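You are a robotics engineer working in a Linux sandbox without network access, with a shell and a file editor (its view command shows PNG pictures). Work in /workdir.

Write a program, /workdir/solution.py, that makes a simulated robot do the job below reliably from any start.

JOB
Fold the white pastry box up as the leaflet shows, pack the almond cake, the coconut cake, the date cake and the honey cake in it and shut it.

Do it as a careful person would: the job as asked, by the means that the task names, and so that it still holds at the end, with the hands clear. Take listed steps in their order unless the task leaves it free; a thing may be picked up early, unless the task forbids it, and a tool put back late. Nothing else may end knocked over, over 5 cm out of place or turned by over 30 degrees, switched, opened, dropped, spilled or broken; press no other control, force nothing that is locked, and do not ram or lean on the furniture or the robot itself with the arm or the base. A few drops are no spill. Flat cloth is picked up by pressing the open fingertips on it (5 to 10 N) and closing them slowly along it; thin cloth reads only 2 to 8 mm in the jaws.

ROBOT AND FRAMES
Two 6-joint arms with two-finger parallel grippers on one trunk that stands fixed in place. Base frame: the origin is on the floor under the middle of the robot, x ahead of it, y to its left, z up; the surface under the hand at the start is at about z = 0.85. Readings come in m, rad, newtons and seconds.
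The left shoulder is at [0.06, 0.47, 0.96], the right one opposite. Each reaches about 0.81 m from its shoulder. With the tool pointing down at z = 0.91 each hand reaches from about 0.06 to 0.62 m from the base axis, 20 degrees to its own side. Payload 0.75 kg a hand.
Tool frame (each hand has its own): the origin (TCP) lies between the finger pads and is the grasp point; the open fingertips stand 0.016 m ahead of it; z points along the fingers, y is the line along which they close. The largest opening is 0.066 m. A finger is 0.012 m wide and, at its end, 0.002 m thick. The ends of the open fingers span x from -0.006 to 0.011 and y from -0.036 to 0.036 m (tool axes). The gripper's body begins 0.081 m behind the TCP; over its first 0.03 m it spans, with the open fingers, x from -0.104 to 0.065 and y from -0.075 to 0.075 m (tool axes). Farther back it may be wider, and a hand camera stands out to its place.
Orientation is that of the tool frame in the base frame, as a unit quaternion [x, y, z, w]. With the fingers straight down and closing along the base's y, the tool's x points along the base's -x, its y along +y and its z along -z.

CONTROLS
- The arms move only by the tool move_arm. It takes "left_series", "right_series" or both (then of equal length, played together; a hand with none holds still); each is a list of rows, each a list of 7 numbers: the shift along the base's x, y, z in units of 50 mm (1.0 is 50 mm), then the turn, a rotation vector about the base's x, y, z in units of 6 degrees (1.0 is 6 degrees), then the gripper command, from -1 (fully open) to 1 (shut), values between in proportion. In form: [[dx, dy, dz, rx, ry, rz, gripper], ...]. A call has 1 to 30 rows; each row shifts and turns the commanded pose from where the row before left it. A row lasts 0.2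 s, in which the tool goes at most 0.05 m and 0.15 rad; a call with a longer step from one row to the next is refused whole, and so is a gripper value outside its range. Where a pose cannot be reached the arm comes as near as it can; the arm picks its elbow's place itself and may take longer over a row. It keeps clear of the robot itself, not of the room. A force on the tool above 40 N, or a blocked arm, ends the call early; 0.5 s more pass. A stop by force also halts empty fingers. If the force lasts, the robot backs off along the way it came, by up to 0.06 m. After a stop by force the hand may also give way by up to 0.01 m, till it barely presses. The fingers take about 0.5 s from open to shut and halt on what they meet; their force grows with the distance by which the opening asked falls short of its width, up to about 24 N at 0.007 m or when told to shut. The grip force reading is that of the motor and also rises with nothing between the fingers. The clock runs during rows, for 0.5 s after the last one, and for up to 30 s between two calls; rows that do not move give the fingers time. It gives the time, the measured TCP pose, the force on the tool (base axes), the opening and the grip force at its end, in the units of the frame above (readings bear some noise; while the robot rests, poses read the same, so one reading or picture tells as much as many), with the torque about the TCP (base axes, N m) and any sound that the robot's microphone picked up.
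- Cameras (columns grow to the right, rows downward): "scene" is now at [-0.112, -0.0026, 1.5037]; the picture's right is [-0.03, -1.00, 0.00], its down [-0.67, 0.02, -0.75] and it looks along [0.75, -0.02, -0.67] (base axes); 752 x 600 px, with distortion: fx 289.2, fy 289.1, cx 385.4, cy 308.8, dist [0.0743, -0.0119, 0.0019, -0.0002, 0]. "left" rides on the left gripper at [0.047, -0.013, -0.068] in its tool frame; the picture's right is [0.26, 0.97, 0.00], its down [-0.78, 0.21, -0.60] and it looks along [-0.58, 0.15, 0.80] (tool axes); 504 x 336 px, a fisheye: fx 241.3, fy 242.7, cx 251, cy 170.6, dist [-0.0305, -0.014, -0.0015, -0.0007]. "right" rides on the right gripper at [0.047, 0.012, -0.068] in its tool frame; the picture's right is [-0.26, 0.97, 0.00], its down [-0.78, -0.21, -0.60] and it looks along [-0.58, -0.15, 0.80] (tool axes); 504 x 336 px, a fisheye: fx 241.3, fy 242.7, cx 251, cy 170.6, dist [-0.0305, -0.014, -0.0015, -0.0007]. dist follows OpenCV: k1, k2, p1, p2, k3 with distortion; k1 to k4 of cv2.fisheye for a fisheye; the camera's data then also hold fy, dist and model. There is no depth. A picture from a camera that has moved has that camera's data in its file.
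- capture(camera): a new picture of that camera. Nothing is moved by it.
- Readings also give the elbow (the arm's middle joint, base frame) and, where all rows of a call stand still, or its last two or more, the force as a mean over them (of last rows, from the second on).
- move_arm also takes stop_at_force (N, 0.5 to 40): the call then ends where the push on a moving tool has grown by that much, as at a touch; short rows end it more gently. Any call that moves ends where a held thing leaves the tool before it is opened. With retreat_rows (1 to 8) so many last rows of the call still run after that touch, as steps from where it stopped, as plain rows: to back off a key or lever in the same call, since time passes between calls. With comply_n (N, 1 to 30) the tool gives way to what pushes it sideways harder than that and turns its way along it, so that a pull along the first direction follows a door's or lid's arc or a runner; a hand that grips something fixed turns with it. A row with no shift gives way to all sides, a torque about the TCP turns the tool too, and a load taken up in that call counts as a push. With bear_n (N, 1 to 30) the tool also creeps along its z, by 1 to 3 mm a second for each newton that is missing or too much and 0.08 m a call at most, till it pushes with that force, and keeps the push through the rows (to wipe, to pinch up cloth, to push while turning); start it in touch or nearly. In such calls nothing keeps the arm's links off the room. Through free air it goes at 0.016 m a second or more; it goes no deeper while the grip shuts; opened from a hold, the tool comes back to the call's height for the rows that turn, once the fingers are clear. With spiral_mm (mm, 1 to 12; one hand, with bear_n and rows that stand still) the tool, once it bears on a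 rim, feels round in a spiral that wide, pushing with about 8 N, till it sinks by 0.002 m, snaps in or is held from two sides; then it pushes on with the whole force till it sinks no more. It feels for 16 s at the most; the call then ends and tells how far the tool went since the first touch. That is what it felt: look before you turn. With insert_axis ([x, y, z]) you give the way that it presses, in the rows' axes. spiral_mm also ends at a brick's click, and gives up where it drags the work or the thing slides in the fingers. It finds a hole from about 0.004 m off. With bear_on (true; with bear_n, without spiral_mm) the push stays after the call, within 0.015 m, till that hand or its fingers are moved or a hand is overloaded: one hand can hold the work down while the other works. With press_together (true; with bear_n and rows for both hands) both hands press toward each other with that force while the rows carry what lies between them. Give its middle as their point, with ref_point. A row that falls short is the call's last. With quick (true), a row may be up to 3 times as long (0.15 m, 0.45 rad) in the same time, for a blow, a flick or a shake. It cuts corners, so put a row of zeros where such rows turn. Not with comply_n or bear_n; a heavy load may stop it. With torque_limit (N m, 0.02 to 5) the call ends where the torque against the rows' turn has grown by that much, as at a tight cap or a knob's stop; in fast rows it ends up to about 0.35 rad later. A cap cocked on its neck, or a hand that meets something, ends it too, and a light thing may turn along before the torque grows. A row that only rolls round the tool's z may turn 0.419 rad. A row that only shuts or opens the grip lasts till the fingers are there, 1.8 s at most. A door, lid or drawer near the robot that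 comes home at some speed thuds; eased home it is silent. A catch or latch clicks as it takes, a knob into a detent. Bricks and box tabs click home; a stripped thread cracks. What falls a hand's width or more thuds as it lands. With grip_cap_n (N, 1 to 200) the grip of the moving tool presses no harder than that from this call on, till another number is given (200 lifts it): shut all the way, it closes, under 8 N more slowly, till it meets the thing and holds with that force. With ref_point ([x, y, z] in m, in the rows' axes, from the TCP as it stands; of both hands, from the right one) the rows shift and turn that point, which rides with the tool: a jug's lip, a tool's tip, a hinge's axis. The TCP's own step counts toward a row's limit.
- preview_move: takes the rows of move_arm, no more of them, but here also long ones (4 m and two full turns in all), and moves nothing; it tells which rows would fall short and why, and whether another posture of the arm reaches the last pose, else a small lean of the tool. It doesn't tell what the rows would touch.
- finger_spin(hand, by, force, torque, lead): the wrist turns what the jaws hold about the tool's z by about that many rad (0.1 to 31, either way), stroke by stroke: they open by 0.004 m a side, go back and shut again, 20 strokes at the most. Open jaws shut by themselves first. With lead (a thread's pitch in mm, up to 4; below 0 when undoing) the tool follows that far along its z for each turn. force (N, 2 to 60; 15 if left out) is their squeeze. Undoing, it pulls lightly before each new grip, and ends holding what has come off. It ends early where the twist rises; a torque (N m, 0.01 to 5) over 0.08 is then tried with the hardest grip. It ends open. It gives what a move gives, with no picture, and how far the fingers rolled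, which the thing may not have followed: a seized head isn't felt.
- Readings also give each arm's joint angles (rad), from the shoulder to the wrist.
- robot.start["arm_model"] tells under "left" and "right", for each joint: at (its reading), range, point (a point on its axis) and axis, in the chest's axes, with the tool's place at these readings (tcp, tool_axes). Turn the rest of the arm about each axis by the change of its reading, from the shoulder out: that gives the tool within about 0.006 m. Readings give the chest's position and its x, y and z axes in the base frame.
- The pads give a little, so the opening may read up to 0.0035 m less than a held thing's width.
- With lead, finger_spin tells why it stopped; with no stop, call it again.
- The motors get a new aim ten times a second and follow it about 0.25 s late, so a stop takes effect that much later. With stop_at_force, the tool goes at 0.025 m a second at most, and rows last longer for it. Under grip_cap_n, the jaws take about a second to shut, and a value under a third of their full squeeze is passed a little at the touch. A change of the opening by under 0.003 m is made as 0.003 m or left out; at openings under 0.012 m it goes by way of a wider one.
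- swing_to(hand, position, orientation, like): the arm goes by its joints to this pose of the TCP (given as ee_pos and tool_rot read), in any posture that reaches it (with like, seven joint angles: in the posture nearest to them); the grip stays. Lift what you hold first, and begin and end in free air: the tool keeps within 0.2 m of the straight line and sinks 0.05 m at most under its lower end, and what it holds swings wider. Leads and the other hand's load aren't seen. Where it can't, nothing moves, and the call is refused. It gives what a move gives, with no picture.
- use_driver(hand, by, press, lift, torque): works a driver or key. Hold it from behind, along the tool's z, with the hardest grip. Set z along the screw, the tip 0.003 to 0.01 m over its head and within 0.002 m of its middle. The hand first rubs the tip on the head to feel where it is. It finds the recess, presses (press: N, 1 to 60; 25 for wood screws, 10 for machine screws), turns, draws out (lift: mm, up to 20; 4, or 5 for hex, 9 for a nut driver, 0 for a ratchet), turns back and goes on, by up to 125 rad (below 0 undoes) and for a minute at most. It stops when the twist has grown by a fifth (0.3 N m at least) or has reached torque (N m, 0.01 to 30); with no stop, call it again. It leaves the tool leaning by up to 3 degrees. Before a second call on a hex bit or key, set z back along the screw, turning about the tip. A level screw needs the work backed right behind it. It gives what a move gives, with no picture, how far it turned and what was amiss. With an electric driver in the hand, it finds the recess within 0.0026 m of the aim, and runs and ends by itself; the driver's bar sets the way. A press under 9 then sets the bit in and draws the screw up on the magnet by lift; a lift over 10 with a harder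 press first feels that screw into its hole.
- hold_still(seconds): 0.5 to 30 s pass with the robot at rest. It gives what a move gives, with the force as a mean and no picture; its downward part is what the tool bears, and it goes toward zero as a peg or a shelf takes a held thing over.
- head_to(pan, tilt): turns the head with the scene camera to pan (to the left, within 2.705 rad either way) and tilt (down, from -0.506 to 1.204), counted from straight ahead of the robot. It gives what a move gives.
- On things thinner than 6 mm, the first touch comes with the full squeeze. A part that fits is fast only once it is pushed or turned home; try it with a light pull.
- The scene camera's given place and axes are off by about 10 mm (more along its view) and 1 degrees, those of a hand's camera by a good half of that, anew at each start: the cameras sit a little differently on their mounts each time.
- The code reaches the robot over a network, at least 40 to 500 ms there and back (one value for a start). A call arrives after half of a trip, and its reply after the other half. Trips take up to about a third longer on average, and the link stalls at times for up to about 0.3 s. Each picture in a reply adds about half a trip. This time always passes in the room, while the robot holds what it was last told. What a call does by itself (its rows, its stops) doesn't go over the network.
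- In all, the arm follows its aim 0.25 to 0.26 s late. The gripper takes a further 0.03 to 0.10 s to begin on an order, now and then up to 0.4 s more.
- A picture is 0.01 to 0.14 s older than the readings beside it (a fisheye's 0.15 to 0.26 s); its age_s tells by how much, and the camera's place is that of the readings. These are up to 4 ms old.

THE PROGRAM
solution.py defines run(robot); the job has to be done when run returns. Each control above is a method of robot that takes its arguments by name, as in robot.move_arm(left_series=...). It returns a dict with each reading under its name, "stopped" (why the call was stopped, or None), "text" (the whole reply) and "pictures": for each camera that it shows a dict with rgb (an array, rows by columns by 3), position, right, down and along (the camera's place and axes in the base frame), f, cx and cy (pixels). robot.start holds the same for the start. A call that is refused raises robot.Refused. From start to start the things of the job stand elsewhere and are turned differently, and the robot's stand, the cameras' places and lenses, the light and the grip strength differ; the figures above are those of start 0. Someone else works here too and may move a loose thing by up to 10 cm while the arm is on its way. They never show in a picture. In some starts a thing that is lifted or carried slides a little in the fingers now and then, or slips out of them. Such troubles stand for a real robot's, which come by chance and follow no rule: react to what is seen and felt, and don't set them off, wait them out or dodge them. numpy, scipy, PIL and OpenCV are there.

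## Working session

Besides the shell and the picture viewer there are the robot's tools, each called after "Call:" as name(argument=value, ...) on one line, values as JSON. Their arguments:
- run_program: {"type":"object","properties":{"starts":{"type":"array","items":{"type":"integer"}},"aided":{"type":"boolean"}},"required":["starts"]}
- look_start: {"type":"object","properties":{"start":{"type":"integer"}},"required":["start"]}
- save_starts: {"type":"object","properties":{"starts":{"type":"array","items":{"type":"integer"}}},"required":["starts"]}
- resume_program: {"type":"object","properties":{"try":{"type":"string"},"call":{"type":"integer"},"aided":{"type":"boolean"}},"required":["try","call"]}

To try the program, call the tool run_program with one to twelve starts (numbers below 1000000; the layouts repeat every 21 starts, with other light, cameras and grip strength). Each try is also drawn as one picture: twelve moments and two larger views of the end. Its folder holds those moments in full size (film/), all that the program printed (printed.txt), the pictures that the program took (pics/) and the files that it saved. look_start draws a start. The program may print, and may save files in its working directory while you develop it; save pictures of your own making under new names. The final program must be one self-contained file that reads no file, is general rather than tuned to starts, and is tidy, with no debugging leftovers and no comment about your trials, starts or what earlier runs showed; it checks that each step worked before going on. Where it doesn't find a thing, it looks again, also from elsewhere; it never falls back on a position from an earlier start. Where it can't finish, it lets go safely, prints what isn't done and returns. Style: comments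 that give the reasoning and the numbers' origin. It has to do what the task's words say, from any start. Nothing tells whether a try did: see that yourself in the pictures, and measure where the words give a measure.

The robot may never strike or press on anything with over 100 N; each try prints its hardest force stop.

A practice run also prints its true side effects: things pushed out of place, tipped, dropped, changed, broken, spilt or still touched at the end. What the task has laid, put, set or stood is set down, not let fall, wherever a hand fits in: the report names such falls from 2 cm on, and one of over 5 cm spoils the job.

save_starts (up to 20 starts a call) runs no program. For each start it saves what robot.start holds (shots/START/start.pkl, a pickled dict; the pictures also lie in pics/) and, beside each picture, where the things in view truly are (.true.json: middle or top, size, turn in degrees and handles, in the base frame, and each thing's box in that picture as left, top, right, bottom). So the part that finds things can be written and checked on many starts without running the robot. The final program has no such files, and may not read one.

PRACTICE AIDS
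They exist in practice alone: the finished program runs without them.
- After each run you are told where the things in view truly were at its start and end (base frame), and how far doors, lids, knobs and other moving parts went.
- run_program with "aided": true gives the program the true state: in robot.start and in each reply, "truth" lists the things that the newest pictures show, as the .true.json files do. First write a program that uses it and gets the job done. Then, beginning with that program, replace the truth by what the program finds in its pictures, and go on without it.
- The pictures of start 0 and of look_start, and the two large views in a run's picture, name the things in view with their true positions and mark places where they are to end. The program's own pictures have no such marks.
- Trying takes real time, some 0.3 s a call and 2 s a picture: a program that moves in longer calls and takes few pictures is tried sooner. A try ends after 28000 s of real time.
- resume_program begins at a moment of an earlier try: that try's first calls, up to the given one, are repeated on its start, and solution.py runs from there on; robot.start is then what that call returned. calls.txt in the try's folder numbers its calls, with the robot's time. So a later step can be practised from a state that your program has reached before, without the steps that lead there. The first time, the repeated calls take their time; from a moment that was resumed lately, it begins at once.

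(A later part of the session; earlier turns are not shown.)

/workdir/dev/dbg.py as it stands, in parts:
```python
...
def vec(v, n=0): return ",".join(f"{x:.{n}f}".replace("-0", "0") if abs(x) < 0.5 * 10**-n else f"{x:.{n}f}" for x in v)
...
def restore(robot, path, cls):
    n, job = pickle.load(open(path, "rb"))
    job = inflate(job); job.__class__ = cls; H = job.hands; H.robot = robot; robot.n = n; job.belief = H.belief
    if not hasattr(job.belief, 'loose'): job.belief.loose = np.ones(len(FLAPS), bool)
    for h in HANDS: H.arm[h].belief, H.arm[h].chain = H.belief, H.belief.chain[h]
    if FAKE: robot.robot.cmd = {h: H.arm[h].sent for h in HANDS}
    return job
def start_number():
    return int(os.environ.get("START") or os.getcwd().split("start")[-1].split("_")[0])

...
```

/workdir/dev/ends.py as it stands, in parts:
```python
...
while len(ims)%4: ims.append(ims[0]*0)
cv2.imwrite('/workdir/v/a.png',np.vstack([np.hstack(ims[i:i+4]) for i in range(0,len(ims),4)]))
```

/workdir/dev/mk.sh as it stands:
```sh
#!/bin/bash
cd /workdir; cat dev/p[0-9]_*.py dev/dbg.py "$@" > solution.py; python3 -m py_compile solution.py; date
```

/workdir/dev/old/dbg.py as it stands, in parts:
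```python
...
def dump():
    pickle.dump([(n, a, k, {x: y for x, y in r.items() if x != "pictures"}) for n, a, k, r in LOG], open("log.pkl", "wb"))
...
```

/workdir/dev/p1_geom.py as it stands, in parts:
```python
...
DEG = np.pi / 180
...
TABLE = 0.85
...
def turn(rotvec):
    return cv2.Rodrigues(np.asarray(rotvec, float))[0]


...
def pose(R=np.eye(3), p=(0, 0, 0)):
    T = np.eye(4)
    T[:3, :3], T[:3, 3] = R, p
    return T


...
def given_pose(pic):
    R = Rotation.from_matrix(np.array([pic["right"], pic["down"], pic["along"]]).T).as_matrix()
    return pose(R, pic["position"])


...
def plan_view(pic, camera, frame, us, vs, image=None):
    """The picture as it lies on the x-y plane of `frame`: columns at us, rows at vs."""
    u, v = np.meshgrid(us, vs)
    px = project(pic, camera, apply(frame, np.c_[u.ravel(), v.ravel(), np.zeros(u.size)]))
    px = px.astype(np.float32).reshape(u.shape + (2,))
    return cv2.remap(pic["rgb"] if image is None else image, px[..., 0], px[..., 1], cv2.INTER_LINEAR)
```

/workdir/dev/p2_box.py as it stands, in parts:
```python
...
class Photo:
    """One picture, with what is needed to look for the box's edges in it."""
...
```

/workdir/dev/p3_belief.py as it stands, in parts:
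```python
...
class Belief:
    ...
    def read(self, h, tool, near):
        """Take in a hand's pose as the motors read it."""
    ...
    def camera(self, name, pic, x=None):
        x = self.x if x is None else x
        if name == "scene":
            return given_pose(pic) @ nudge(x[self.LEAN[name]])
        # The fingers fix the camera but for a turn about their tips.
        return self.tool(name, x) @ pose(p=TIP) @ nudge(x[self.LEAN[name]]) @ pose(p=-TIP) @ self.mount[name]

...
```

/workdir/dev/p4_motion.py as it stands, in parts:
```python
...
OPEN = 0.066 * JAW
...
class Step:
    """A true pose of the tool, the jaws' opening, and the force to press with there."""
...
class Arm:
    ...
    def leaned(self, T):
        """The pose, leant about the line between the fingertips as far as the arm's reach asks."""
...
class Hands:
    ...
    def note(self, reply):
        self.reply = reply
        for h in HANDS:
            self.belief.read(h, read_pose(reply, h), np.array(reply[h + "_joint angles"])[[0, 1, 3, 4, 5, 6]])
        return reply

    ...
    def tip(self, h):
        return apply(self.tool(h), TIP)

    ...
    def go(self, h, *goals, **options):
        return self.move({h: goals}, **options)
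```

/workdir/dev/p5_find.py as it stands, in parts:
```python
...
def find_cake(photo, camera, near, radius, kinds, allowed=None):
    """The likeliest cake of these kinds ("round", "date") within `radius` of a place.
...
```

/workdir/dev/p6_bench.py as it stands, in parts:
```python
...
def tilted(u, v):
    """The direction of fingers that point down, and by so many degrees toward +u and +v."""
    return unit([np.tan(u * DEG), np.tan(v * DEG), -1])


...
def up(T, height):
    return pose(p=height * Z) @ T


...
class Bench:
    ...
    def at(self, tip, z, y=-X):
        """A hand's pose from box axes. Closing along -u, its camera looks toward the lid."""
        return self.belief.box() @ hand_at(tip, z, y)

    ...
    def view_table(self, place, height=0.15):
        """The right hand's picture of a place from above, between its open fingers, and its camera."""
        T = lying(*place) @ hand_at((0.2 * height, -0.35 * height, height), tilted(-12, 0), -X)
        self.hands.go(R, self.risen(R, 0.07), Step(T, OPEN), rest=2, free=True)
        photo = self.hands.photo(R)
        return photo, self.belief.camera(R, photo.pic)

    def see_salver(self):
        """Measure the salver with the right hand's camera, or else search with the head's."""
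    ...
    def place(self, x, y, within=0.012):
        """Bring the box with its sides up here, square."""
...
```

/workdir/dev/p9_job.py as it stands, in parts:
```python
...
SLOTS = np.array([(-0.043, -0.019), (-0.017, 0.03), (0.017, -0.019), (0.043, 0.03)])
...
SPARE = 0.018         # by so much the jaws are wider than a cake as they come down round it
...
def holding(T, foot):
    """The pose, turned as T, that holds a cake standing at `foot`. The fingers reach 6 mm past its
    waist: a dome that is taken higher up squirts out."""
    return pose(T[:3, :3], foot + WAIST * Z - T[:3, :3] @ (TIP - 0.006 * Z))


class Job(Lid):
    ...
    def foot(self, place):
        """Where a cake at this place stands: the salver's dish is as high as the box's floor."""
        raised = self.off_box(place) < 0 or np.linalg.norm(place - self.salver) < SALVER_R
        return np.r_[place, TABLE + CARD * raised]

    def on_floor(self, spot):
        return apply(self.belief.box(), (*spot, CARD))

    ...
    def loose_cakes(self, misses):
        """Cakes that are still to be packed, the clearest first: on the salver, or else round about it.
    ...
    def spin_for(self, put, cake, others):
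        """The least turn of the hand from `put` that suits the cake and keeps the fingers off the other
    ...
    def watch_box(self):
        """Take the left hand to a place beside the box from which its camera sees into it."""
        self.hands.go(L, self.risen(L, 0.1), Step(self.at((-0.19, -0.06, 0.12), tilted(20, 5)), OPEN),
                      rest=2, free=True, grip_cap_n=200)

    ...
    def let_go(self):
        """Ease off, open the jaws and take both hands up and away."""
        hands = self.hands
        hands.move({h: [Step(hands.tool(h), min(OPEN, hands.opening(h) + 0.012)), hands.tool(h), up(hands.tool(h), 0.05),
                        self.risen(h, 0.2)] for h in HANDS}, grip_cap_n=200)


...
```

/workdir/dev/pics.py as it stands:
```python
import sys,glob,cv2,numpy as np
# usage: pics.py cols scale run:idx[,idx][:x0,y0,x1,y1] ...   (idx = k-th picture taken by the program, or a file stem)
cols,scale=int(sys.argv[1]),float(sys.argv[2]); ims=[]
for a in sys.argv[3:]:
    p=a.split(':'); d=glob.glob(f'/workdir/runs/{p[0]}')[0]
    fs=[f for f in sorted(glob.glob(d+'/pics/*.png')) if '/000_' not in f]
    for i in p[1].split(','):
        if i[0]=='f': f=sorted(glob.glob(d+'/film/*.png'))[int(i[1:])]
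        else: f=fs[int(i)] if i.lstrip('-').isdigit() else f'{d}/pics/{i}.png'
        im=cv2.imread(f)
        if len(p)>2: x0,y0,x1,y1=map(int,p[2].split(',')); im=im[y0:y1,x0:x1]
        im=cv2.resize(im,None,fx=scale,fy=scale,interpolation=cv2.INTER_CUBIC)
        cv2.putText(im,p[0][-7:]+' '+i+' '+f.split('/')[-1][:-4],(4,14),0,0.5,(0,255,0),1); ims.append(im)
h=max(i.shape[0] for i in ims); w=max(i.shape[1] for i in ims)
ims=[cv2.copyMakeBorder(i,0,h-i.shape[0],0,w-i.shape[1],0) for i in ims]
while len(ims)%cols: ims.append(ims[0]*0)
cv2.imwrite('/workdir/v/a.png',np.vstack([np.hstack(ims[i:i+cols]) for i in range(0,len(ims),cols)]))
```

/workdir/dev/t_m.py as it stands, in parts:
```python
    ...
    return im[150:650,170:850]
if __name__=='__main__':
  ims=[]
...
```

```bash
cd /workdir && for s in 92 94; do echo == $s; sed -n '/== pack/,/== shut/p' runs/076_start$s/out.txt | grep -E "==|\) cake|take_cake|close_on|DONE|TROUBLE|STOP" | cut -c1-150; done
```

```text
== 92
== pack call 168
  (179) cake 0.72 160 date err 1,-1 yaw -16.0
  (179) cake 0.73  hone err 2,-1
  (179) cake 0.69  almo err 2,-4
  (179) cake 0.41  coco err 0,0
[181 347s] take_cake:1908 R 345,51,72 off 0,0,1 F 1,-5,0 op 68.3 |   
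  (182) cake 0.77 165 date err 4,-4 yaw -16.0
[183 349s] take_cake:1913 R 327,38,8 off -2,-2,0 F 1,0,2 op 53.8 |   
[184 353s] close_on:1923 R 327,37,7 off -1,-2,-1 F 0,1,2 op 30.2 | dat=359,-236,863  
  (190) cake 0.74  hone err 2,-1
  (190) cake 0.68  almo err 2,-4
  (190) cake 0.41  coco err 0,0
[192 369s] take_cake:1908 R 276,-1,72 off 0,1,1 F -3,2,0 op 68.3 |   
  (193) cake 0.53  hone err 3,-2
[194 371s] take_cake:1913 R 251,-4,6 off -1,-2,-1 F 0,1,3 op 65.2 |   
[195 374s] close_on:1923 R 250,-8,6 off -2,-6,-1 F 1,-2,4 op 39.6 | alm=440,-195,864 cak=383,-178,853 coc=400,-121,864 hon=312,-162,865  STOP in row 6
[196 376s] close_on:1923 R 250,-2,8 off -2,0,1 F 2,-4,1 op 39.8 | alm=446,-195,864 cak=389,-178,853 coc=406,-121,864 hon=318,-162,867  
  (202) cake 0.62  almo err 3,-5
  (202) cake 0.49  coco err 1,-2
[204 392s] take_cake:1908 R 314,127,73 off 1,2,3 F 0,1,2 op 68.1 |   
  (205) cake 0.67  almo err 1,-8
[206 393s] take_cake:1913 R 287,122,9 off -5,-2,1 F 0,0,2 op 63.9 |   
[207 397s] close_on:1923 R 288,121,6 off -3,-2,-1 F 0,-1,2 op 42.3 | alm=441,-196,864  
  (213) cake 0.51  coco err 2,-2
[215 412s] take_cake:1908 R 238,87,70 off 3,0,0 F -3,4,0 op 68.2 |   
  (216) cake 0.57  coco err 2,-5
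[217 414s] take_cake:1913 R 213,84,10 off -1,-3,2 F 0,0,3 op 65.1 |   
[218 417s] close_on:1923 R 212,83,8 off -2,-4,0 F 0,0,2 op 43.1 | coc=401,-122,864  
== shut call 223
== 94
== pack call 172
  (183) cake 0.87  coco err -5,5
  (183) cake 0.60  date err 1,-1 yaw 87.0
  (183) cake 0.70  hone err -3,1
  (183) cake 0.47  almo err -7,7
[185 428s] take_cake:1908 R 279,-21,71 off -1,-2,1 F -4,4,0 op 68.3 |   
  (186) cake 0.75  coco err -4,5
[187 431s] take_cake:1913 R 254,-19,7 off 0,-2,-1 F -2,1,3 op 64.1 |   
[188 438s] close_on:1923 R 253,-22,6 off -1,-4,-2 F 1,-1,4 op 49.6 | alm=382,-104,864 cak=379,-163,853 coc=312,-159,864 dat=438,-166,863 hon=376,-222,
[189 441s] close_on:1927 R 254,-24,8 off 0,-6,-1 F -1,0,0 op 40.8 | alm=385,-103,864 cak=382,-163,853 coc=309,-159,865/t5 dat=441,-166,863 hon=378,-22
  (195) cake 0.64  date err 4,1 yaw 86.0
  (195) cake 0.67  hone err -3,3
  (195) cake 0.43  almo err -6,6
[197 464s] take_cake:1908 R 292,115,71 off -1,0,2 F -2,4,0 op 68.3 |   
  (198) cake 0.48  date err -2,20 yaw 86.0
[199 466s] take_cake:1913 R 244,109,6 off -2,-1,-1 F -1,1,2 op 65.1 |   
[200 473s] close_on:1923 R 245,110,6 off -2,0,-2 F 0,1,2 op 30.9 | alm=371,-106,864 cak=367,-165,853 dat=441,-168,864 hon=365,-224,863  
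[201 475s] close_on:1930 R 245,109,6 off -2,-1,-2 F 0,1,3 op 63.7 | alm=370,-106,864 cak=366,-165,853 dat=439,-168,863 hon=364,-224,863  
[202 476s] take_cake:1916 R 246,108,65 off -1,-2,-3 F 1,-1,-3 op 64.1 | dat=438,-168,863  
[203 478s] take_cake:1917 R 264,114,94 off -2,-1,-3 F -1,0,-3 op 64.1 |   
  (205) cake 0.73  hone err -2,4
  (205) cake 0.69  almo err -6,6
  (205) cake 0.58 85 date err -5,6 yaw 87.0
[207 491s] take_cake:1908 R 348,32,69 off 1,-1,-1 F -1,0,2 op 68.3 |   
  (208) cake 0.56  hone err -1,8
[209 494s] take_cake:1913 R 313,34,8 off -2,0,1 F 0,1,3 op 64.1 |   
[210 498s] close_on:1923 R 314,32,7 off -2,-2,-1 F 0,1,2 op 38.7 | hon=363,-223,864  
  (216) cake 0.50  date err 3,-1 yaw 87.0
  (216) cake 0.54  almo err -8,7
[218 520s] take_cake:1908 R 295,111,73 off 0,0,3 F -2,4,1 op 67.9 |   
  (219) cake 0.61  date err -3,0 yaw 87.0
[220 522s] take_cake:1913 R 267,105,7 off -2,-1,0 F 0,0,2 op 63.7 |   
[221 529s] close_on:1923 R 267,105,5 off -1,-1,-2 F 0,0,2 op 36.6 | alm=366,-106,864 cak=361,-165,853 dat=435,-169,863  
  (227) cake 0.44  coco err 43,14
  (230) cake 0.68  almo err -5,6
  (230) cake 0.63 80 date err -5,7 yaw 81.0
[232 561s] take_cake:1908 R 222,32,71 off -3,0,0 F -3,4,0 op 68.3 |   
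  (233) cake 0.60  almo err -6,3
[234 564s] take_cake:1913 R 201,28,8 off -2,-3,0 F 0,1,3 op 64.1 |   
[235 567s] close_on:1923 R 202,27,5 off -1,-3,-2 F 1,-1,2 op 43.3 | alm=359,-105,864 dat=433,-169,863  
  (241) cake 0.49 75 date err -3,5 yaw 81.0
[243 590s] take_cake:1908 R 288,99,70 off 1,1,-1 F -3,6,-1 op 67.9 |   
  (244) cake 0.68 80 date err -1,7 yaw 81.0
[245 593s] take_cake:1913 R 260,106,7 off -1,-1,0 F -1,1,3 op 54.5 |   
[246 600s] close_on:1923 R 261,105,6 off 0,-1,-1 F 1,0,3 op 35.5 | cak=357,-165,853 dat=432,-168,863  
[247 602s] close_on:1927 R 263,103,6 off 2,-3,-3 F 1,0,-2 op 35.5 | cak=356,-165,853 dat=430,-169,863  
[248 604s] close_on:1927 R 262,103,7 off 1,-3,-4 F 0,0,-4 op 35.5 | cak=356,-164,853 dat=430,-168,864  
[249 606s] close_on:1927 R 260,105,11 off -1,-2,-1 F 0,-1,-1 op 31.7 | cak=357,-164,853 dat=432,-167,865  
== shut call 254
```

```bash
cd /workdir && cat > dev/x2.py <<'EOF'
import numpy as np
def run(robot):
    r = robot.start
    print("pos", np.round(np.array(r["right_ee_pos"]) * 1000, 1), "F", r["right_ft_force"], "op", r["right_opening"], "grip", r["right_finger_force"], r.get("stopped"))
    print([(x["name"][:5], x["centre"], x.get("tilt")) for x in r.get("truth", []) if "cake" in x["name"]])
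EOF
cp dev/x2.py solution.py
```

```text
(no output)
```

Call:
resume_program(try="075_start92", call=204, aided=true)

```text
start 92: the program ran to its end; ended at 399 s after 0 calls; force stops 0; side effects: date cake broken; date cake is still touched; picture: runs/077_start92/film.png
truly, at the start (base frame, m): white pastry box middle [0.395, 0.179, 0.851], turned -104.0 degrees; almond cake middle [0.434, -0.194, 0.864], turned 74.0 degrees; white pastry box inside top [0.397, 0.179, 0.853], turned -104.0 degrees; coconut cake middle [0.393, -0.121, 0.864], turned -16.0 degrees; date cake middle [0.36, -0.235, 0.863], turned -16.0 degrees; honey cake middle [0.319, -0.162, 0.863], turned 74.0 degrees; white pastry box front wall middle [0.299, 0.203, 0.851], turned to -0.0 degrees (shut 90.0, open 0.0); white pastry box right front ear middle [0.271, 0.097, 0.851], turned to -0.0 degrees (shut 90.0, open 0.0); white pastry box wall top middle [0.274, 0.209, 0.851], turned to -0.0 degrees (shut 90.0, open 0.0); white pastry box right side middle [0.369, 0.073, 0.851], turned to 0.0 degrees (shut 90.0, open 0.0); white pastry box inner wall middle [0.249, 0.215, 0.851], turned to -0.0 degrees (shut 90.0, open 0.0); white pastry box left front ear middle [0.322, 0.309, 0.851], turned to 0.0 degrees (shut 90.0, open 0.0); cake salver middle [0.377, -0.178, 0.853], turned 29.0 degrees; white pastry box left side middle [0.421, 0.285, 0.851], turned to 0.0 degrees (shut 90.0, open 0.0); white pastry box back wall middle [0.492, 0.156, 0.851], turned to -0.0 degrees (shut 90.0, open 0.0); white pastry box right back ear middle [0.465, 0.05, 0.851], turned to 0.0 degrees (shut 90.0, open 0.0)
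truly, at the end (base frame, m): white pastry box middle [0.315, 0.096, 0.851], turned -89.0 degrees; almond cake middle [0.295, 0.138, 0.863], turned 76.0 degrees; white pastry box inside top [0.317, 0.096, 0.853], turned -89.0 degrees; coconut cake middle [0.393, -0.121, 0.864], turned -16.0 degrees; date cake middle [0.339, 0.111, 0.885], turned -54.0 degrees; honey cake middle [0.319, -0.162, 0.863], turned 74.0 degrees; white pastry box left back ear middle [0.388, 0.158, 0.874], turned to 89.4 degrees (shut 90.0, open 0.0); white pastry box left side middle [0.314, 0.182, 0.874], turned to 89.6 degrees (shut 90.0, open 0.0); white pastry box back wall middle [0.412, 0.097, 0.862], turned to 28.5 degrees (shut 90.0, open 0.0); white pastry box right back ear middle [0.389, 0.036, 0.874], turned to 89.6 degrees (shut 90.0, open 0.0); white pastry box inner wall middle [0.246, 0.095, 0.874], turned to 89.6 degrees (shut 90.0, open 0.0); white pastry box wall top middle [0.242, 0.095, 0.897], turned to 89.5 degrees (shut 90.0, open 0.0); white pastry box front wall middle [0.238, 0.095, 0.874], turned to 89.4 degrees (shut 90.0, open 0.0); white pastry box right side middle [0.316, 0.009, 0.874], turned to 90.5 degrees (shut 90.0, open 0.0); white pastry box left front ear middle [0.241, 0.153, 0.874], turned to 89.6 degrees (shut 90.0, open 0.0); white pastry box right front ear middle [0.243, 0.037, 0.874], turned to 89.6 degrees (shut 90.0, open 0.0)
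truly, parts that move: white pastry box front wall turns from 90 (shut) to 0 (open) degrees: -0 at the start, -0 to 90.6 on the way, 89.4 at the end; white pastry box right front ear turns from 90 (shut) to 0 (open) degrees: -0 at the start, -78.7 to 172 on the way, 89.6 at the end; white pastry box wall top turns from 90 (shut) to 0 (open) degrees: -0 at the start, -0 to 90.5 on the way, 89.5 at the end; white pastry box right side turns from 90 (shut) to 0 (open) degrees: 0 at the start, 0 to 160.9 on the way, 90.5 at the end; white pastry box inner wall turns from 90 (shut) to 0 (open) degrees: -0 at the start, -0 to 131.9 on the way, 89.6 at the end; white pastry box left front ear turns from 90 (shut) to 0 (open) degrees: 0 at the start, -78.9 to 172 on the way, 89.6 at the end; white pastry box left side turns from 90 (shut) to 0 (open) degrees: 0 at the start, 0 to 161.5 on the way, 89.6 at the end; white pastry box back wall turns from 90 (shut) to 0 (open) degrees: -0 at the start, -2.3 to 88.9 on the way, 28.5 at the end
pos [341.5 109.9 901.1] F [-5.1, -9.5, -1.1] op 0.0286 grip 2.5 None
[('almon', [0.295, 0.138, 0.863], 0), ('cocon', [0.393, -0.121, 0.864], 0), ('date ', [0.339, 0.111, 0.885], 0), ('honey', [0.319, -0.162, 0.863], 0)]
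```

Call:
resume_program(try="075_start92", call=202, aided=true)

```text
start 92: the program ran to its end; ended at 391 s after 0 calls; force stops 0; side effects: date cake broken; picture: runs/078_start92/film.png
truly, at the start (base frame, m): white pastry box middle [0.395, 0.179, 0.851], turned -104.0 degrees; almond cake middle [0.434, -0.194, 0.864], turned 74.0 degrees; white pastry box inside top [0.397, 0.179, 0.853], turned -104.0 degrees; coconut cake middle [0.393, -0.121, 0.864], turned -16.0 degrees; date cake middle [0.36, -0.235, 0.863], turned -16.0 degrees; honey cake middle [0.319, -0.162, 0.863], turned 74.0 degrees; white pastry box front wall middle [0.299, 0.203, 0.851], turned to -0.0 degrees (shut 90.0, open 0.0); white pastry box right front ear middle [0.271, 0.097, 0.851], turned to -0.0 degrees (shut 90.0, open 0.0); white pastry box wall top middle [0.274, 0.209, 0.851], turned to -0.0 degrees (shut 90.0, open 0.0); white pastry box right side middle [0.369, 0.073, 0.851], turned to 0.0 degrees (shut 90.0, open 0.0); white pastry box inner wall middle [0.249, 0.215, 0.851], turned to -0.0 degrees (shut 90.0, open 0.0); white pastry box left front ear middle [0.322, 0.309, 0.851], turned to 0.0 degrees (shut 90.0, open 0.0); cake salver middle [0.377, -0.178, 0.853], turned 29.0 degrees; white pastry box left side middle [0.421, 0.285, 0.851], turned to 0.0 degrees (shut 90.0, open 0.0); white pastry box back wall middle [0.492, 0.156, 0.851], turned to -0.0 degrees (shut 90.0, open 0.0); white pastry box right back ear middle [0.465, 0.05, 0.851], turned to 0.0 degrees (shut 90.0, open 0.0)
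truly, at the end (base frame, m): white pastry box middle [0.315, 0.096, 0.851], turned -89.0 degrees; almond cake middle [0.295, 0.138, 0.863], turned 76.0 degrees; white pastry box inside top [0.317, 0.096, 0.853], turned -89.0 degrees; coconut cake middle [0.393, -0.121, 0.864], turned -16.0 degrees; date cake middle [0.377, -0.219, 0.861], turned -19.0 degrees; honey cake middle [0.319, -0.162, 0.863], turned 74.0 degrees; cake salver middle [0.377, -0.178, 0.853], turned 29.0 degrees; white pastry box left side middle [0.314, 0.182, 0.874], turned to 89.6 degrees (shut 90.0, open 0.0); white pastry box left front ear middle [0.241, 0.153, 0.874], turned to 89.6 degrees (shut 90.0, open 0.0); white pastry box left back ear middle [0.388, 0.158, 0.874], turned to 89.4 degrees (shut 90.0, open 0.0); white pastry box wall top middle [0.242, 0.095, 0.897], turned to 89.5 degrees (shut 90.0, open 0.0); white pastry box inner wall middle [0.246, 0.095, 0.874], turned to 89.6 degrees (shut 90.0, open 0.0); white pastry box front wall middle [0.238, 0.095, 0.874], turned to 89.4 degrees (shut 90.0, open 0.0); white pastry box right side middle [0.316, 0.009, 0.874], turned to 90.5 degrees (shut 90.0, open 0.0); white pastry box left lid wing middle [0.465, 0.179, 0.941], turned to 90.6 degrees (shut 90.0, open 0.0); orange half middle [0.595, -0.325, 0.868], turned 83.0 degrees
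truly, parts that move: white pastry box front wall turns from 90 (shut) to 0 (open) degrees: -0 at the start, -0 to 90.6 on the way, 89.4 at the end; white pastry box right front ear turns from 90 (shut) to 0 (open) degrees: -0 at the start, -78.7 to 172 on the way, 89.6 at the end; white pastry box wall top turns from 90 (shut) to 0 (open) degrees: -0 at the start, -0 to 90.5 on the way, 89.5 at the end; white pastry box right side turns from 90 (shut) to 0 (open) degrees: 0 at the start, 0 to 160.9 on the way, 90.5 at the end; white pastry box inner wall turns from 90 (shut) to 0 (open) degrees: -0 at the start, -0 to 131.9 on the way, 89.6 at the end; white pastry box left front ear turns from 90 (shut) to 0 (open) degrees: 0 at the start, -78.9 to 172 on the way, 89.6 at the end; white pastry box left side turns from 90 (shut) to 0 (open) degrees: 0 at the start, 0 to 161.5 on the way, 89.6 at the end; white pastry box back wall turns from 90 (shut) to 0 (open) degrees: -0 at the start, -2.3 to 88.9 on the way, 28.5 at the end
pos [ 380.  -217.4  880.5] F [1.3, 0.3, 1.7] op 0.0528 grip 0.1 None
[('almon', [0.295, 0.138, 0.863], 0), ('cocon', [0.393, -0.121, 0.864], 0), ('date ', [0.377, -0.219, 0.861], 0), ('honey', [0.319, -0.162, 0.863], 0), ('cake ', [0.377, -0.178, 0.853], 0)]
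```

```bash
cd /workdir && cat > dev/planv.py <<'EOF'
import sys, json, cv2, numpy as np
src = "".join(open(f).read() for f in sorted(__import__("glob").glob("/workdir/dev/p[0-9]_*.py"))); exec(src)
def load(run, stem):
    d = json.load(open(f"/workdir/runs/{run}/pics/{stem}.json")); d = d.get("camera", d) if isinstance(d.get("camera"), dict) else d
    d["rgb"] = cv2.imread(f"/workdir/runs/{run}/pics/{stem}.png")[..., ::-1].copy(); return d
if __name__ == "__main__":
    run, cx, cy = sys.argv[1], float(sys.argv[2]), float(sys.argv[3]); ims = []
    for stem in sys.argv[4:]:
        pic = load(run, stem); xs = np.arange(cx - .12, cx + .12, .0006); ys = np.arange(cy - .12, cy + .12, .0006)
        im = plan_view(pic, given_pose(pic), pose(p=(TABLE + .018) * Z), xs, ys, pic["rgb"])[::-1, :, ::-1].copy()
        cv2.putText(im, stem, (4, 14), 0, .5, (0, 255, 0), 1); cv2.drawMarker(im, (200, 200), (0, 0, 255)); ims.append(im)
    cv2.imwrite("/workdir/v/a.png", np.hstack(ims))
EOF
python3 dev/planv.py 075_start92 0.377 -0.178 222_right 226_right 235_right 238_right
```

```text
(no output)
```

View /workdir/v/a.png

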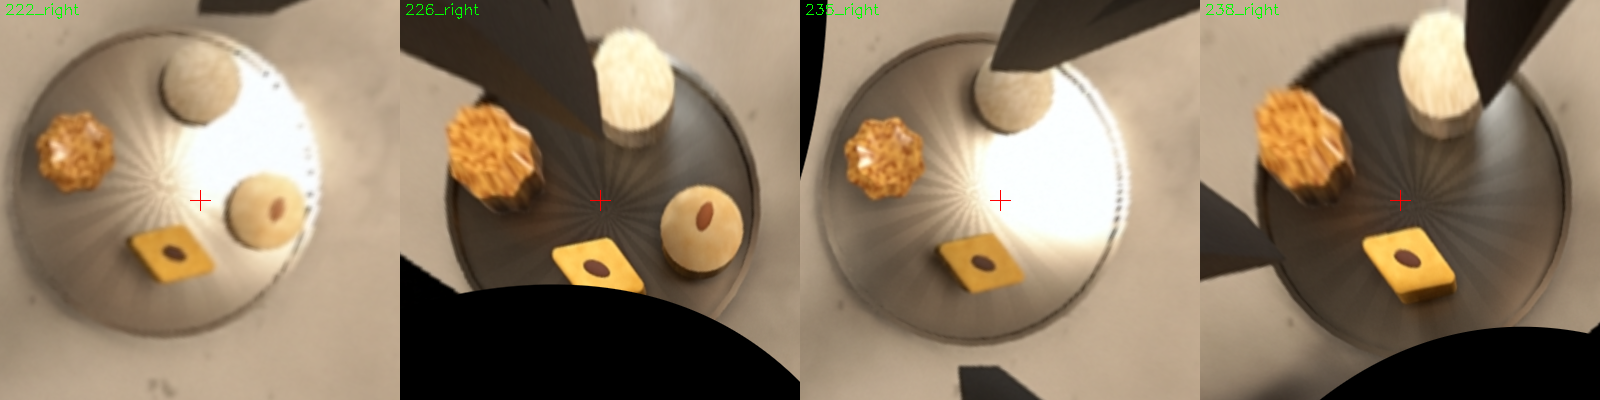

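```bash
cd /workdir && ls runs/075_start92/pics | grep png | head -60 | tr '\n' ' '; ls runs/075_start92/film; grep -E "^==|dat=|slide" runs/076_start92/out.txt | cut -c1-140 | head -30
```

```text
000_left.png 000_right.png 000_scene.png 002_left.png 003_right.png 006_right.png 010_left.png 014_left.png 017_left.png 032_left.png 036_right.png 051_right.png 059_right.png 064_right.png 067_left.png 077_left.png 082_left.png 084_left.png 089_left.png 094_left.png 103_left.png 108_right.png 113_right.png 121_left.png 134_left.png 135_right.png 140_left.png 141_right.png 144_left.png 153_left.png 155_left.png 157_left.png 166_left.png 168_right.png 171_right.png 180_right.png 182_left.png 191_left.png 199_left.png 204_left.png 208_left.png 211_right.png 213_right.png 214_left.png 217_right.png 222_right.png 223_left.png 226_right.png 235_right.png 236_left.png 238_right.png 247_right.png 248_left.png 250_right.png 258_right.png 259_left.png 261_right.png 270_right.png 271_left.png 273_right.png 00_0s.png
01_26s.png
02_54s.png
03_85s.png
04_111s.png
05_142s.png
06_170s.png
07_218s.png
08_271s.png
09_338s.png
10_422s.png
11_509s.png
[1 4s] survey:1078 L 1,-39,109 off 0,3,-1 F 1,0,2 op 68.3 R 229,-10,120 off -1,4,0 F 0,0,2 op 68.3 | box=395,179,-104 alm=434,-194,864 cak=3
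== raise_side_left call 12
== raise_side_right call 27
== fold_ears_right call 41
== fold_ears_left call 53
== crease_front call 65
== roll_front call 91
== fold_lid call 115
== fold_wing_left call 125
== fold_wing_right call 137
== raise_lid call 149
== bend_tuck call 159
== pack call 168
[184 353s] close_on:1923 R 327,37,7 off -1,-2,-1 F 0,1,2 op 30.2 | dat=359,-236,863  
[185 357s] put_cake:1947 R -46,-23,34 off -1,-4,3 F 9,-4,1 op 30.0 | dat=298,136,893  
[186 358s] put_cake:1947 R -49,-22,10 off -3,-3,3 F 0,-1,2 op 30.0 | dat=298,139,868  
[187 359s] put_cake:1957 R -45,-20,4 off 0,-1,-3 F -3,2,2 op 41.4 | dat=298,138,862  
[210 403s] put_cake:1957 R 13,-20,5 off -1,-1,-1 F -3,0,2 op 53.6 | box=321,95,-90 alm=297,80,863 dat=297,138,862 hon=347,110,862 in=90  
== shut call 223
[226 433s] lower_lid:1735 R 18,-83,24 off -2,-2,4 F 4,-2,1 op 0.0 L -18,190,117 off 2,-1,4 F -6,-10,-2 op 68.3 | box=323,95,-90 alm=300,80,8
[227 437s] lower_lid:1737 L -20,-61,102 off 0,1,-1 F 4,5,0 op 68.3 R 19,-77,25 off -1,4,5 F 4,-2,2 op 0.0 | box=326,97,-88 alm=303,81,863 co
[228 441s] lower_lid:1740 R 29,92,21 off -1,3,-1 F -8,9,0 op 0.0 | box=321,97,-89 alm=298,82,863 ba=90 coc=348,55,863 dat=297,141,862 hon=34
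[229 442s] lower_lid:1742 L -19,-51,94 off 1,-1,-1 F -1,-3,1 op 45.2 | box=316,98,-88 alm=293,82,863 coc=344,56,863 dat=291,141,862 hon=343,
[230 444s] lower_lid:1743 L -24,-45,80 off -4,1,-1 F 3,-1,1 op 33.6 R 29,86,20 off -1,-3,-2 F 0,5,-1 op 0.0 | box=319,101,-92 alm=295,86,863
[232 446s] lower_lid:1747 L -22,-50,58 off -2,2,0 F -5,-3,1 op 33.9 R 30,106,28 off 0,2,6 F 7,-6,0 op 0.0 | box=320,100,-92 alm=295,85,863 d
[233 449s] lower_lid:1748 L -21,-57,52 off -1,1,-1 F -3,-3,1 op 41.6 | box=320,99,-92 alm=294,84,863 coc=345,56,863 dat=296,143,862 li=91 to
== return_salver call 236
```

View /workdir/runs/075_start92/film.png

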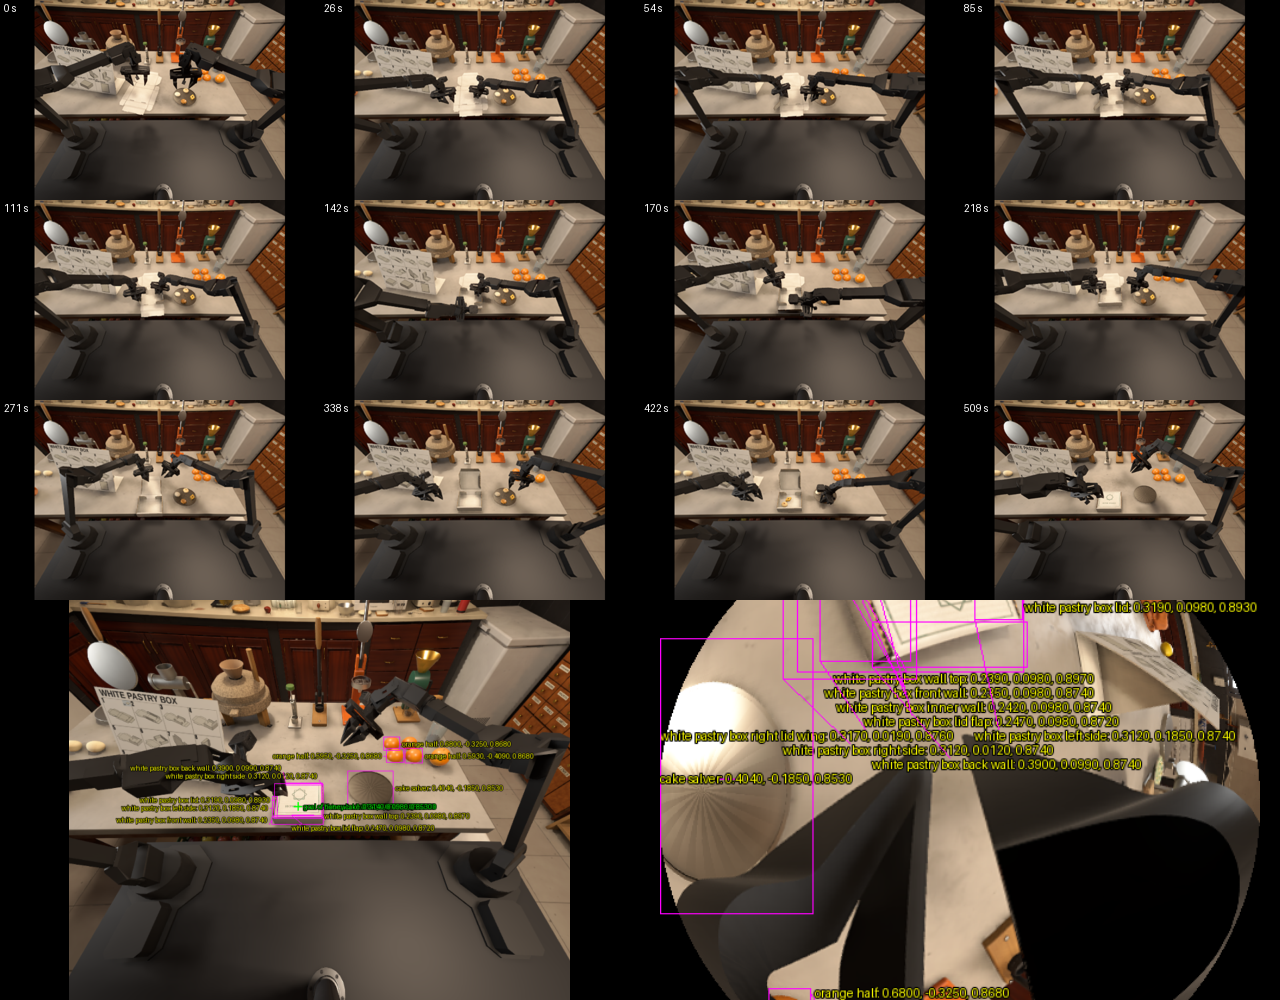

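```bash
cd /workdir && python3 -c "
import cv2; print(cv2.imread('runs/075_start92/film/01_26s.png').shape)" && python3 dev/pics.py 5 2.4 075_start92:f0,f1,f2,f3,f4,f5,f6,f7,f8,f9:380,225,520,335
```

```text
(400, 640, 3)
```

View /workdir/v/a.png

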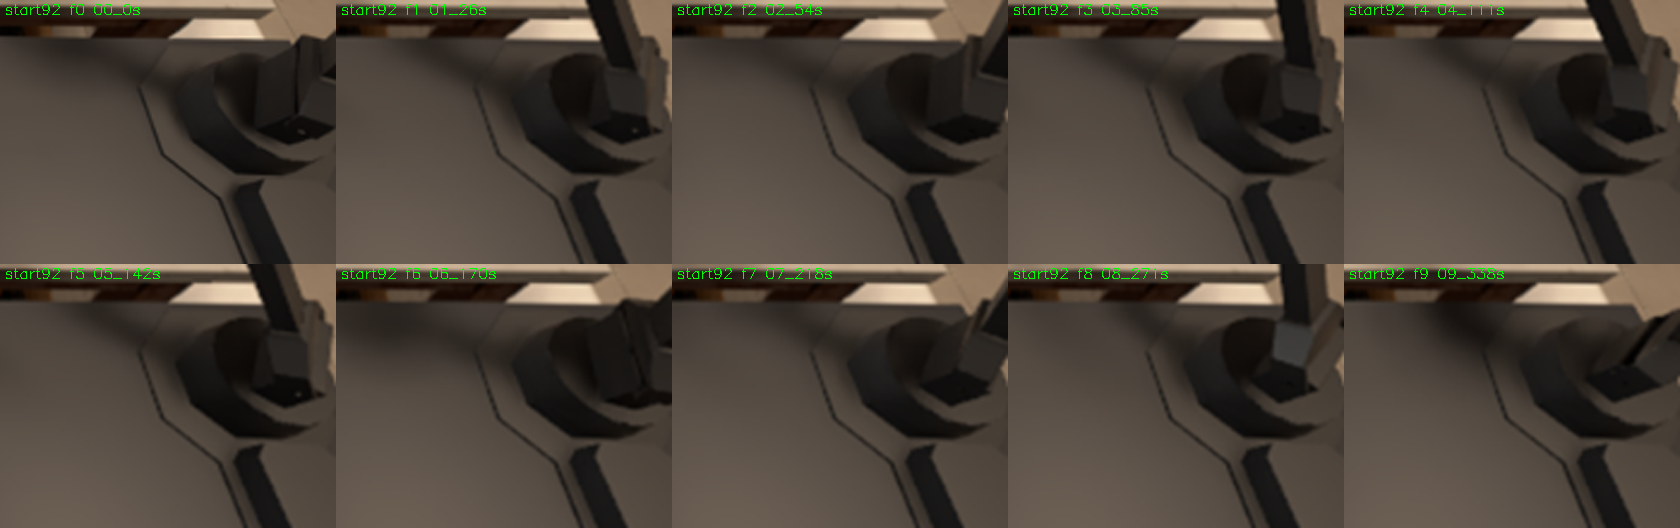

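```bash
cd /workdir && python3 dev/pics.py 5 4 075_start92:f0,f1,f2,f3,f4,f5,f6,f7,f8,f9:330,155,410,220
```

```text
(no output)
```

View /workdir/v/a.png

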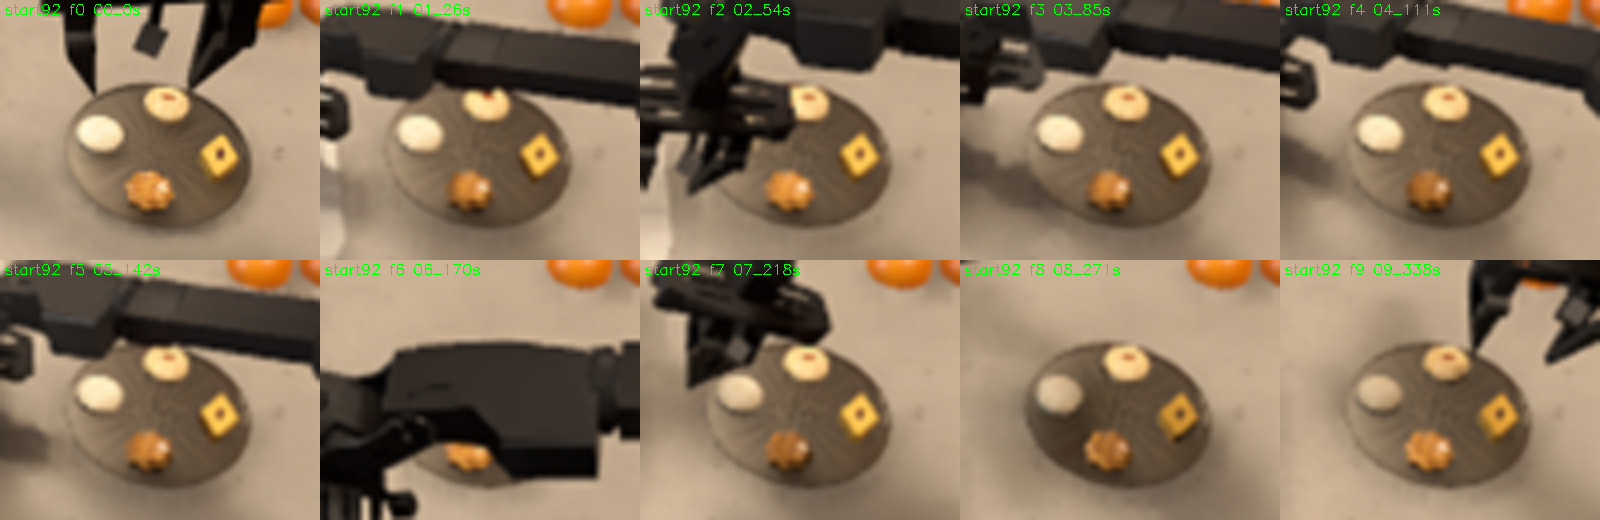

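```bash
cd /workdir && python3 dev/planv.py 075_start92 0.377 -0.178 213_right 217_right 222_right && cat > /tmp/t.py <<'EOF'
import sys; sys.path.insert(0, "/workdir/dev")
from planv import *
for stem in ("213_right", "217_right", "222_right"):
    pic = load("075_start92", stem); ph = Photo(pic); cam = given_pose(pic)
    c = find_cake(ph, cam, np.array([0.36, -0.225]), 0.04, ["date"]); print(stem, round(c.score, 2), c.place.round(4), c.yaw and round(c.yaw / DEG))
    if stem == "217_right":
        for d in [(0, 0), (-0.01, -0.01), (-0.017, -0.016), (-0.022, -0.02)]:
            k = find_cake(ph, cam, c.place + d, 0.018, ["date"]); print("  near", d, round(k.score, 2), (k.place - c.place).round(4), round(k.yaw / DEG))
EOF
python3 /tmp/t.py
```

```text
213_right 0.72 [ 0.3474 -0.2328] 160
217_right 0.75 [ 0.3647 -0.2287] 165
  near (0, 0) 0.75 [-0.0012  0.0003] 165
  near (-0.01, -0.01) 0.75 [-0.0012  0.0003] 165
  near (-0.017, -0.016) 0.42 [-0.0081 -0.0017] 150
  near (-0.022, -0.02) 0.27 [-0.0209 -0.0272] 150
222_right 0.72 [ 0.3593 -0.2111] 160
```

View /workdir/v/a.png

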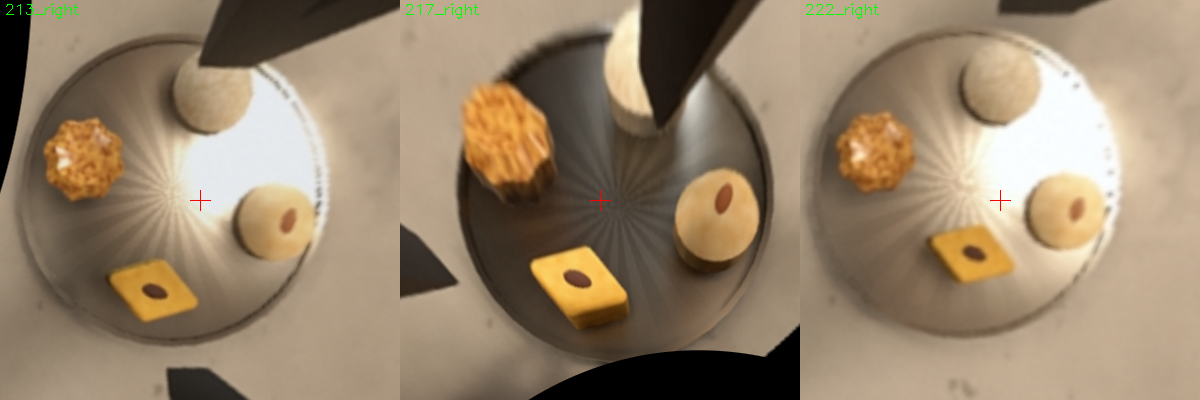

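```bash
cd /workdir && cat > dev/kinds.py <<'EOF'
import sys, glob, pickle, os; sys.path.insert(0, "/workdir/dev")
from planv import *
rows = []
for d in sorted(glob.glob("/workdir/runs/0[4-7]*_start*")):
    fs = sorted(glob.glob(d + "/cake_*.pkl"))
    if not fs or not os.path.exists(d + "/log.pkl"): continue
    LOG = pickle.load(open(d + "/log.pkl", "rb")); caps = [e for e in LOG if e[1] == "capture"]
    pics = [os.path.basename(f)[:-4] for f in sorted(glob.glob(d + "/pics/*.png")) if "/000_" not in f]
    pics = pics[-len(caps):]
    if len(pics) != len(caps): continue
    for e, stem in zip(caps, pics):
        f = f"{d}/cake_{e[0]}.pkl"
        if not os.path.exists(f) or not stem.endswith("right") or e[2]["camera"] != "right": continue
        cam, a = pickle.load(open(f, "rb")); pic = load(os.path.basename(d), stem)
        for t in e[3].get("truth", []):
            if t["name"].endswith(" cake") and np.linalg.norm(t["centre"][:2] - a[0]) < a[1] + 0.005 and t["centre"][2] < 0.868:
                rows.append((os.path.basename(d), stem, cam, a[1] < 0.03, t["name"][:4], np.array(t["centre"][:2]), t["yaw"]))
print(len(rows)); pickle.dump(rows, open("/workdir/dev/kinds.pkl", "wb"))
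import collections; print(collections.Counter((r[3], r[4]) for r in rows))
EOF
python3 dev/kinds.py; cp dev/x2.py solution.py; grep -n "slid" dev/p6_bench.py
```

```text
790
Counter({(False, 'hone'): 159, (False, 'almo'): 150, (False, 'coco'): 150, (False, 'date'): 104, (True, 'almo'): 63, (True, 'coco'): 58, (True, 'date'): 54, (True, 'hone'): 52})
39:        self.slid = np.zeros(2)    # how far the salver has been slid from its place
155:    def slide_salver(self, goal):
169:            self.slid = self.slid + self.see_salver() - start
170:        raise Trouble("the salver does not slide")
182:            self.slide_salver(places[np.linalg.norm(places - self.salver, axis=1).argmin()])
237:        raise Trouble("the flat box does not slide to the place for work")
262:        """With the wall in the left hand, slide the box here."""
```

Call:
resume_program(try="075_start92", call=183, aided=true)

```text
start 92: the program ran to its end; ended at 345 s after 0 calls; force stops 0; side effects: date cake broken; date cake is still touched; picture: runs/079_start92/film.png
truly, at the start (base frame, m): white pastry box middle [0.395, 0.179, 0.851], turned -104.0 degrees; almond cake middle [0.434, -0.194, 0.864], turned 74.0 degrees; white pastry box inside top [0.397, 0.179, 0.853], turned -104.0 degrees; coconut cake middle [0.393, -0.121, 0.864], turned -16.0 degrees; date cake middle [0.36, -0.235, 0.863], turned -16.0 degrees; honey cake middle [0.319, -0.162, 0.863], turned 74.0 degrees; white pastry box front wall middle [0.299, 0.203, 0.851], turned to -0.0 degrees (shut 90.0, open 0.0); white pastry box right front ear middle [0.271, 0.097, 0.851], turned to -0.0 degrees (shut 90.0, open 0.0); white pastry box wall top middle [0.274, 0.209, 0.851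], turned to -0.0 degrees (shut 90.0, open 0.0); white pastry box right side middle [0.369, 0.073, 0.851], turned to 0.0 degrees (shut 90.0, open 0.0); white pastry box inner wall middle [0.249, 0.215, 0.851], turned to -0.0 degrees (shut 90.0, open 0.0); white pastry box left front ear middle [0.322, 0.309, 0.851], turned to 0.0 degrees (shut 90.0, open 0.0); cake salver middle [0.377, -0.178, 0.853], turned 29.0 degrees; white pastry box left side middle [0.421, 0.285, 0.851], turned to 0.0 degrees (shut 90.0, open 0.0); white pastry box back wall middle [0.492, 0.156, 0.851], turned to -0.0 degrees (shut 90.0, open 0.0); white pastry box right back ear middle [0.465, 0.05, 0.851], turned to 0.0 degrees (shut 90.0, open 0.0)
truly, at the end (base frame, m): white pastry box middle [0.321, 0.096, 0.851], turned -89.0 degrees; almond cake middle [0.434, -0.194, 0.864], turned 74.0 degrees; white pastry box inside top [0.323, 0.096, 0.853], turned -89.0 degrees; coconut cake middle [0.393, -0.121, 0.864], turned -16.0 degrees; date cake middle [0.379, -0.218, 0.86], turned -19.0 degrees; honey cake middle [0.319, -0.162, 0.863], turned 74.0 degrees; cake salver middle [0.377, -0.178, 0.853], turned 29.0 degrees; white pastry box left side middle [0.32, 0.183, 0.874], turned to 89.6 degrees (shut 90.0, open 0.0); white pastry box left front ear middle [0.247, 0.153, 0.874], turned to 89.6 degrees (shut 90.0, open 0.0); white pastry box wall top middle [0.247, 0.095, 0.897], turned to 89.5 degrees (shut 90.0, open 0.0); white pastry box left back ear middle [0.394, 0.158, 0.874], turned to 89.5 degrees (shut 90.0, open 0.0); white pastry box inner wall middle [0.251, 0.095, 0.874], turned to 89.6 degrees (shut 90.0, open 0.0); white pastry box front wall middle [0.244, 0.095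, 0.874], turned to 89.4 degrees (shut 90.0, open 0.0); white pastry box left lid wing middle [0.47, 0.179, 0.942], turned to 90.6 degrees (shut 90.0, open 0.0); white pastry box right side middle [0.322, 0.01, 0.874], turned to 90.5 degrees (shut 90.0, open 0.0); orange half middle [0.595, -0.325, 0.868], turned 83.0 degrees
truly, parts that move: white pastry box front wall turns from 90 (shut) to 0 (open) degrees: -0 at the start, -0 to 90.6 on the way, 89.4 at the end; white pastry box right front ear turns from 90 (shut) to 0 (open) degrees: -0 at the start, -78.7 to 172 on the way, 89.6 at the end; white pastry box wall top turns from 90 (shut) to 0 (open) degrees: -0 at the start, -0 to 90.5 on the way, 89.5 at the end; white pastry box right side turns from 90 (shut) to 0 (open) degrees: 0 at the start, 0 to 160.9 on the way, 90.5 at the end; white pastry box inner wall turns from 90 (shut) to 0 (open) degrees: -0 at the start, -0 to 131.9 on the way, 89.6 at the end; white pastry box left front ear turns from 90 (shut) to 0 (open) degrees: 0 at the start, -78.9 to 172 on the way, 89.6 at the end; white pastry box left side turns from 90 (shut) to 0 (open) degrees: 0 at the start, 0 to 161.5 on the way, 89.6 at the end; white pastry box back wall turns from 90 (shut) to 0 (open) degrees: -0 at the start, -2.3 to 88.9 on the way, 28.5 at the end
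pos [ 365.5 -231.4  887.6] F [0.2, -1.4, 11.6] op 0.0523 grip 0.1 None
[('almon', [0.434, -0.194, 0.864], 0), ('cocon', [0.393, -0.121, 0.864], 0), ('date ', [0.379, -0.218, 0.86], 0), ('honey', [0.319, -0.162, 0.863], 0), ('cake ', [0.377, -0.178, 0.853], 0)]
```

```bash
cd /workdir && cat > dev/w10.py <<'EOF'
import glob
def work(robot):
    job = restore(robot, sorted(glob.glob(f"/workdir/runs/0[567]*_start{start_number()}/at_*_pack.pkl"))[-1], Job); job.packed = []; hands = job.hands
    job.watch_box(); job.see_salver(); cakes = job.loose_cakes(0)
    put = hands.arm[R].leaned(holding(job.at((0, 0, 0), tilted(-27, 0), -Y), job.on_floor(SLOTS[0])))
    for k, cake in enumerate(cakes):
        spin = job.spin_for(put, cake, [c for c in cakes if c is not cake])
        grip = lambda place: holding(pose(turn(spin * Z)) @ put, job.foot(place))
        hands.go(R, Step(up(grip(cake.place), 0.09), OPEN), up(grip(cake.place) @ pose(p=-0.054 * Z), 0.015), rest=2, free=True)
        photo = hands.photo(R); seen = find_cake(photo, job.belief.camera(R, photo.pic), cake.place, 0.018, [cake.kind])
        for off, stride, force in [(0, 0.001, 2), (0, 0.001, 2), (0, 0.0015, 2), (0.024, 0.001, 2.5), (-0.024, 0.001, 2.5)]:
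            T = grip(seen.place) @ pose(p=off * Y)
            hands.go(R, Step(up(T, 0.04), cake.width + SPARE), up(T, 0.026)); f0 = hands.force(R)
            stop = hands.go(R, up(T, 0.008), stride=stride, stop_at_force=force); f1 = hands.force(R)
            note(f"G {cake.kind} off {off} stride {stride} lim {force} F0 {vec(f0, 1)} F1 {vec(f1, 1)} tip {hands.tip(R)[2] * 1000 - 850:.1f} {stop}")
            hands.go(R, up(T, 0.04))
        hands.go(R, up(T, 0.09))
    job.view_table(job.salver); job.let_go()
EOF
dev/mk.sh dev/w10.py
```

```text
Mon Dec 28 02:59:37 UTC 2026
```

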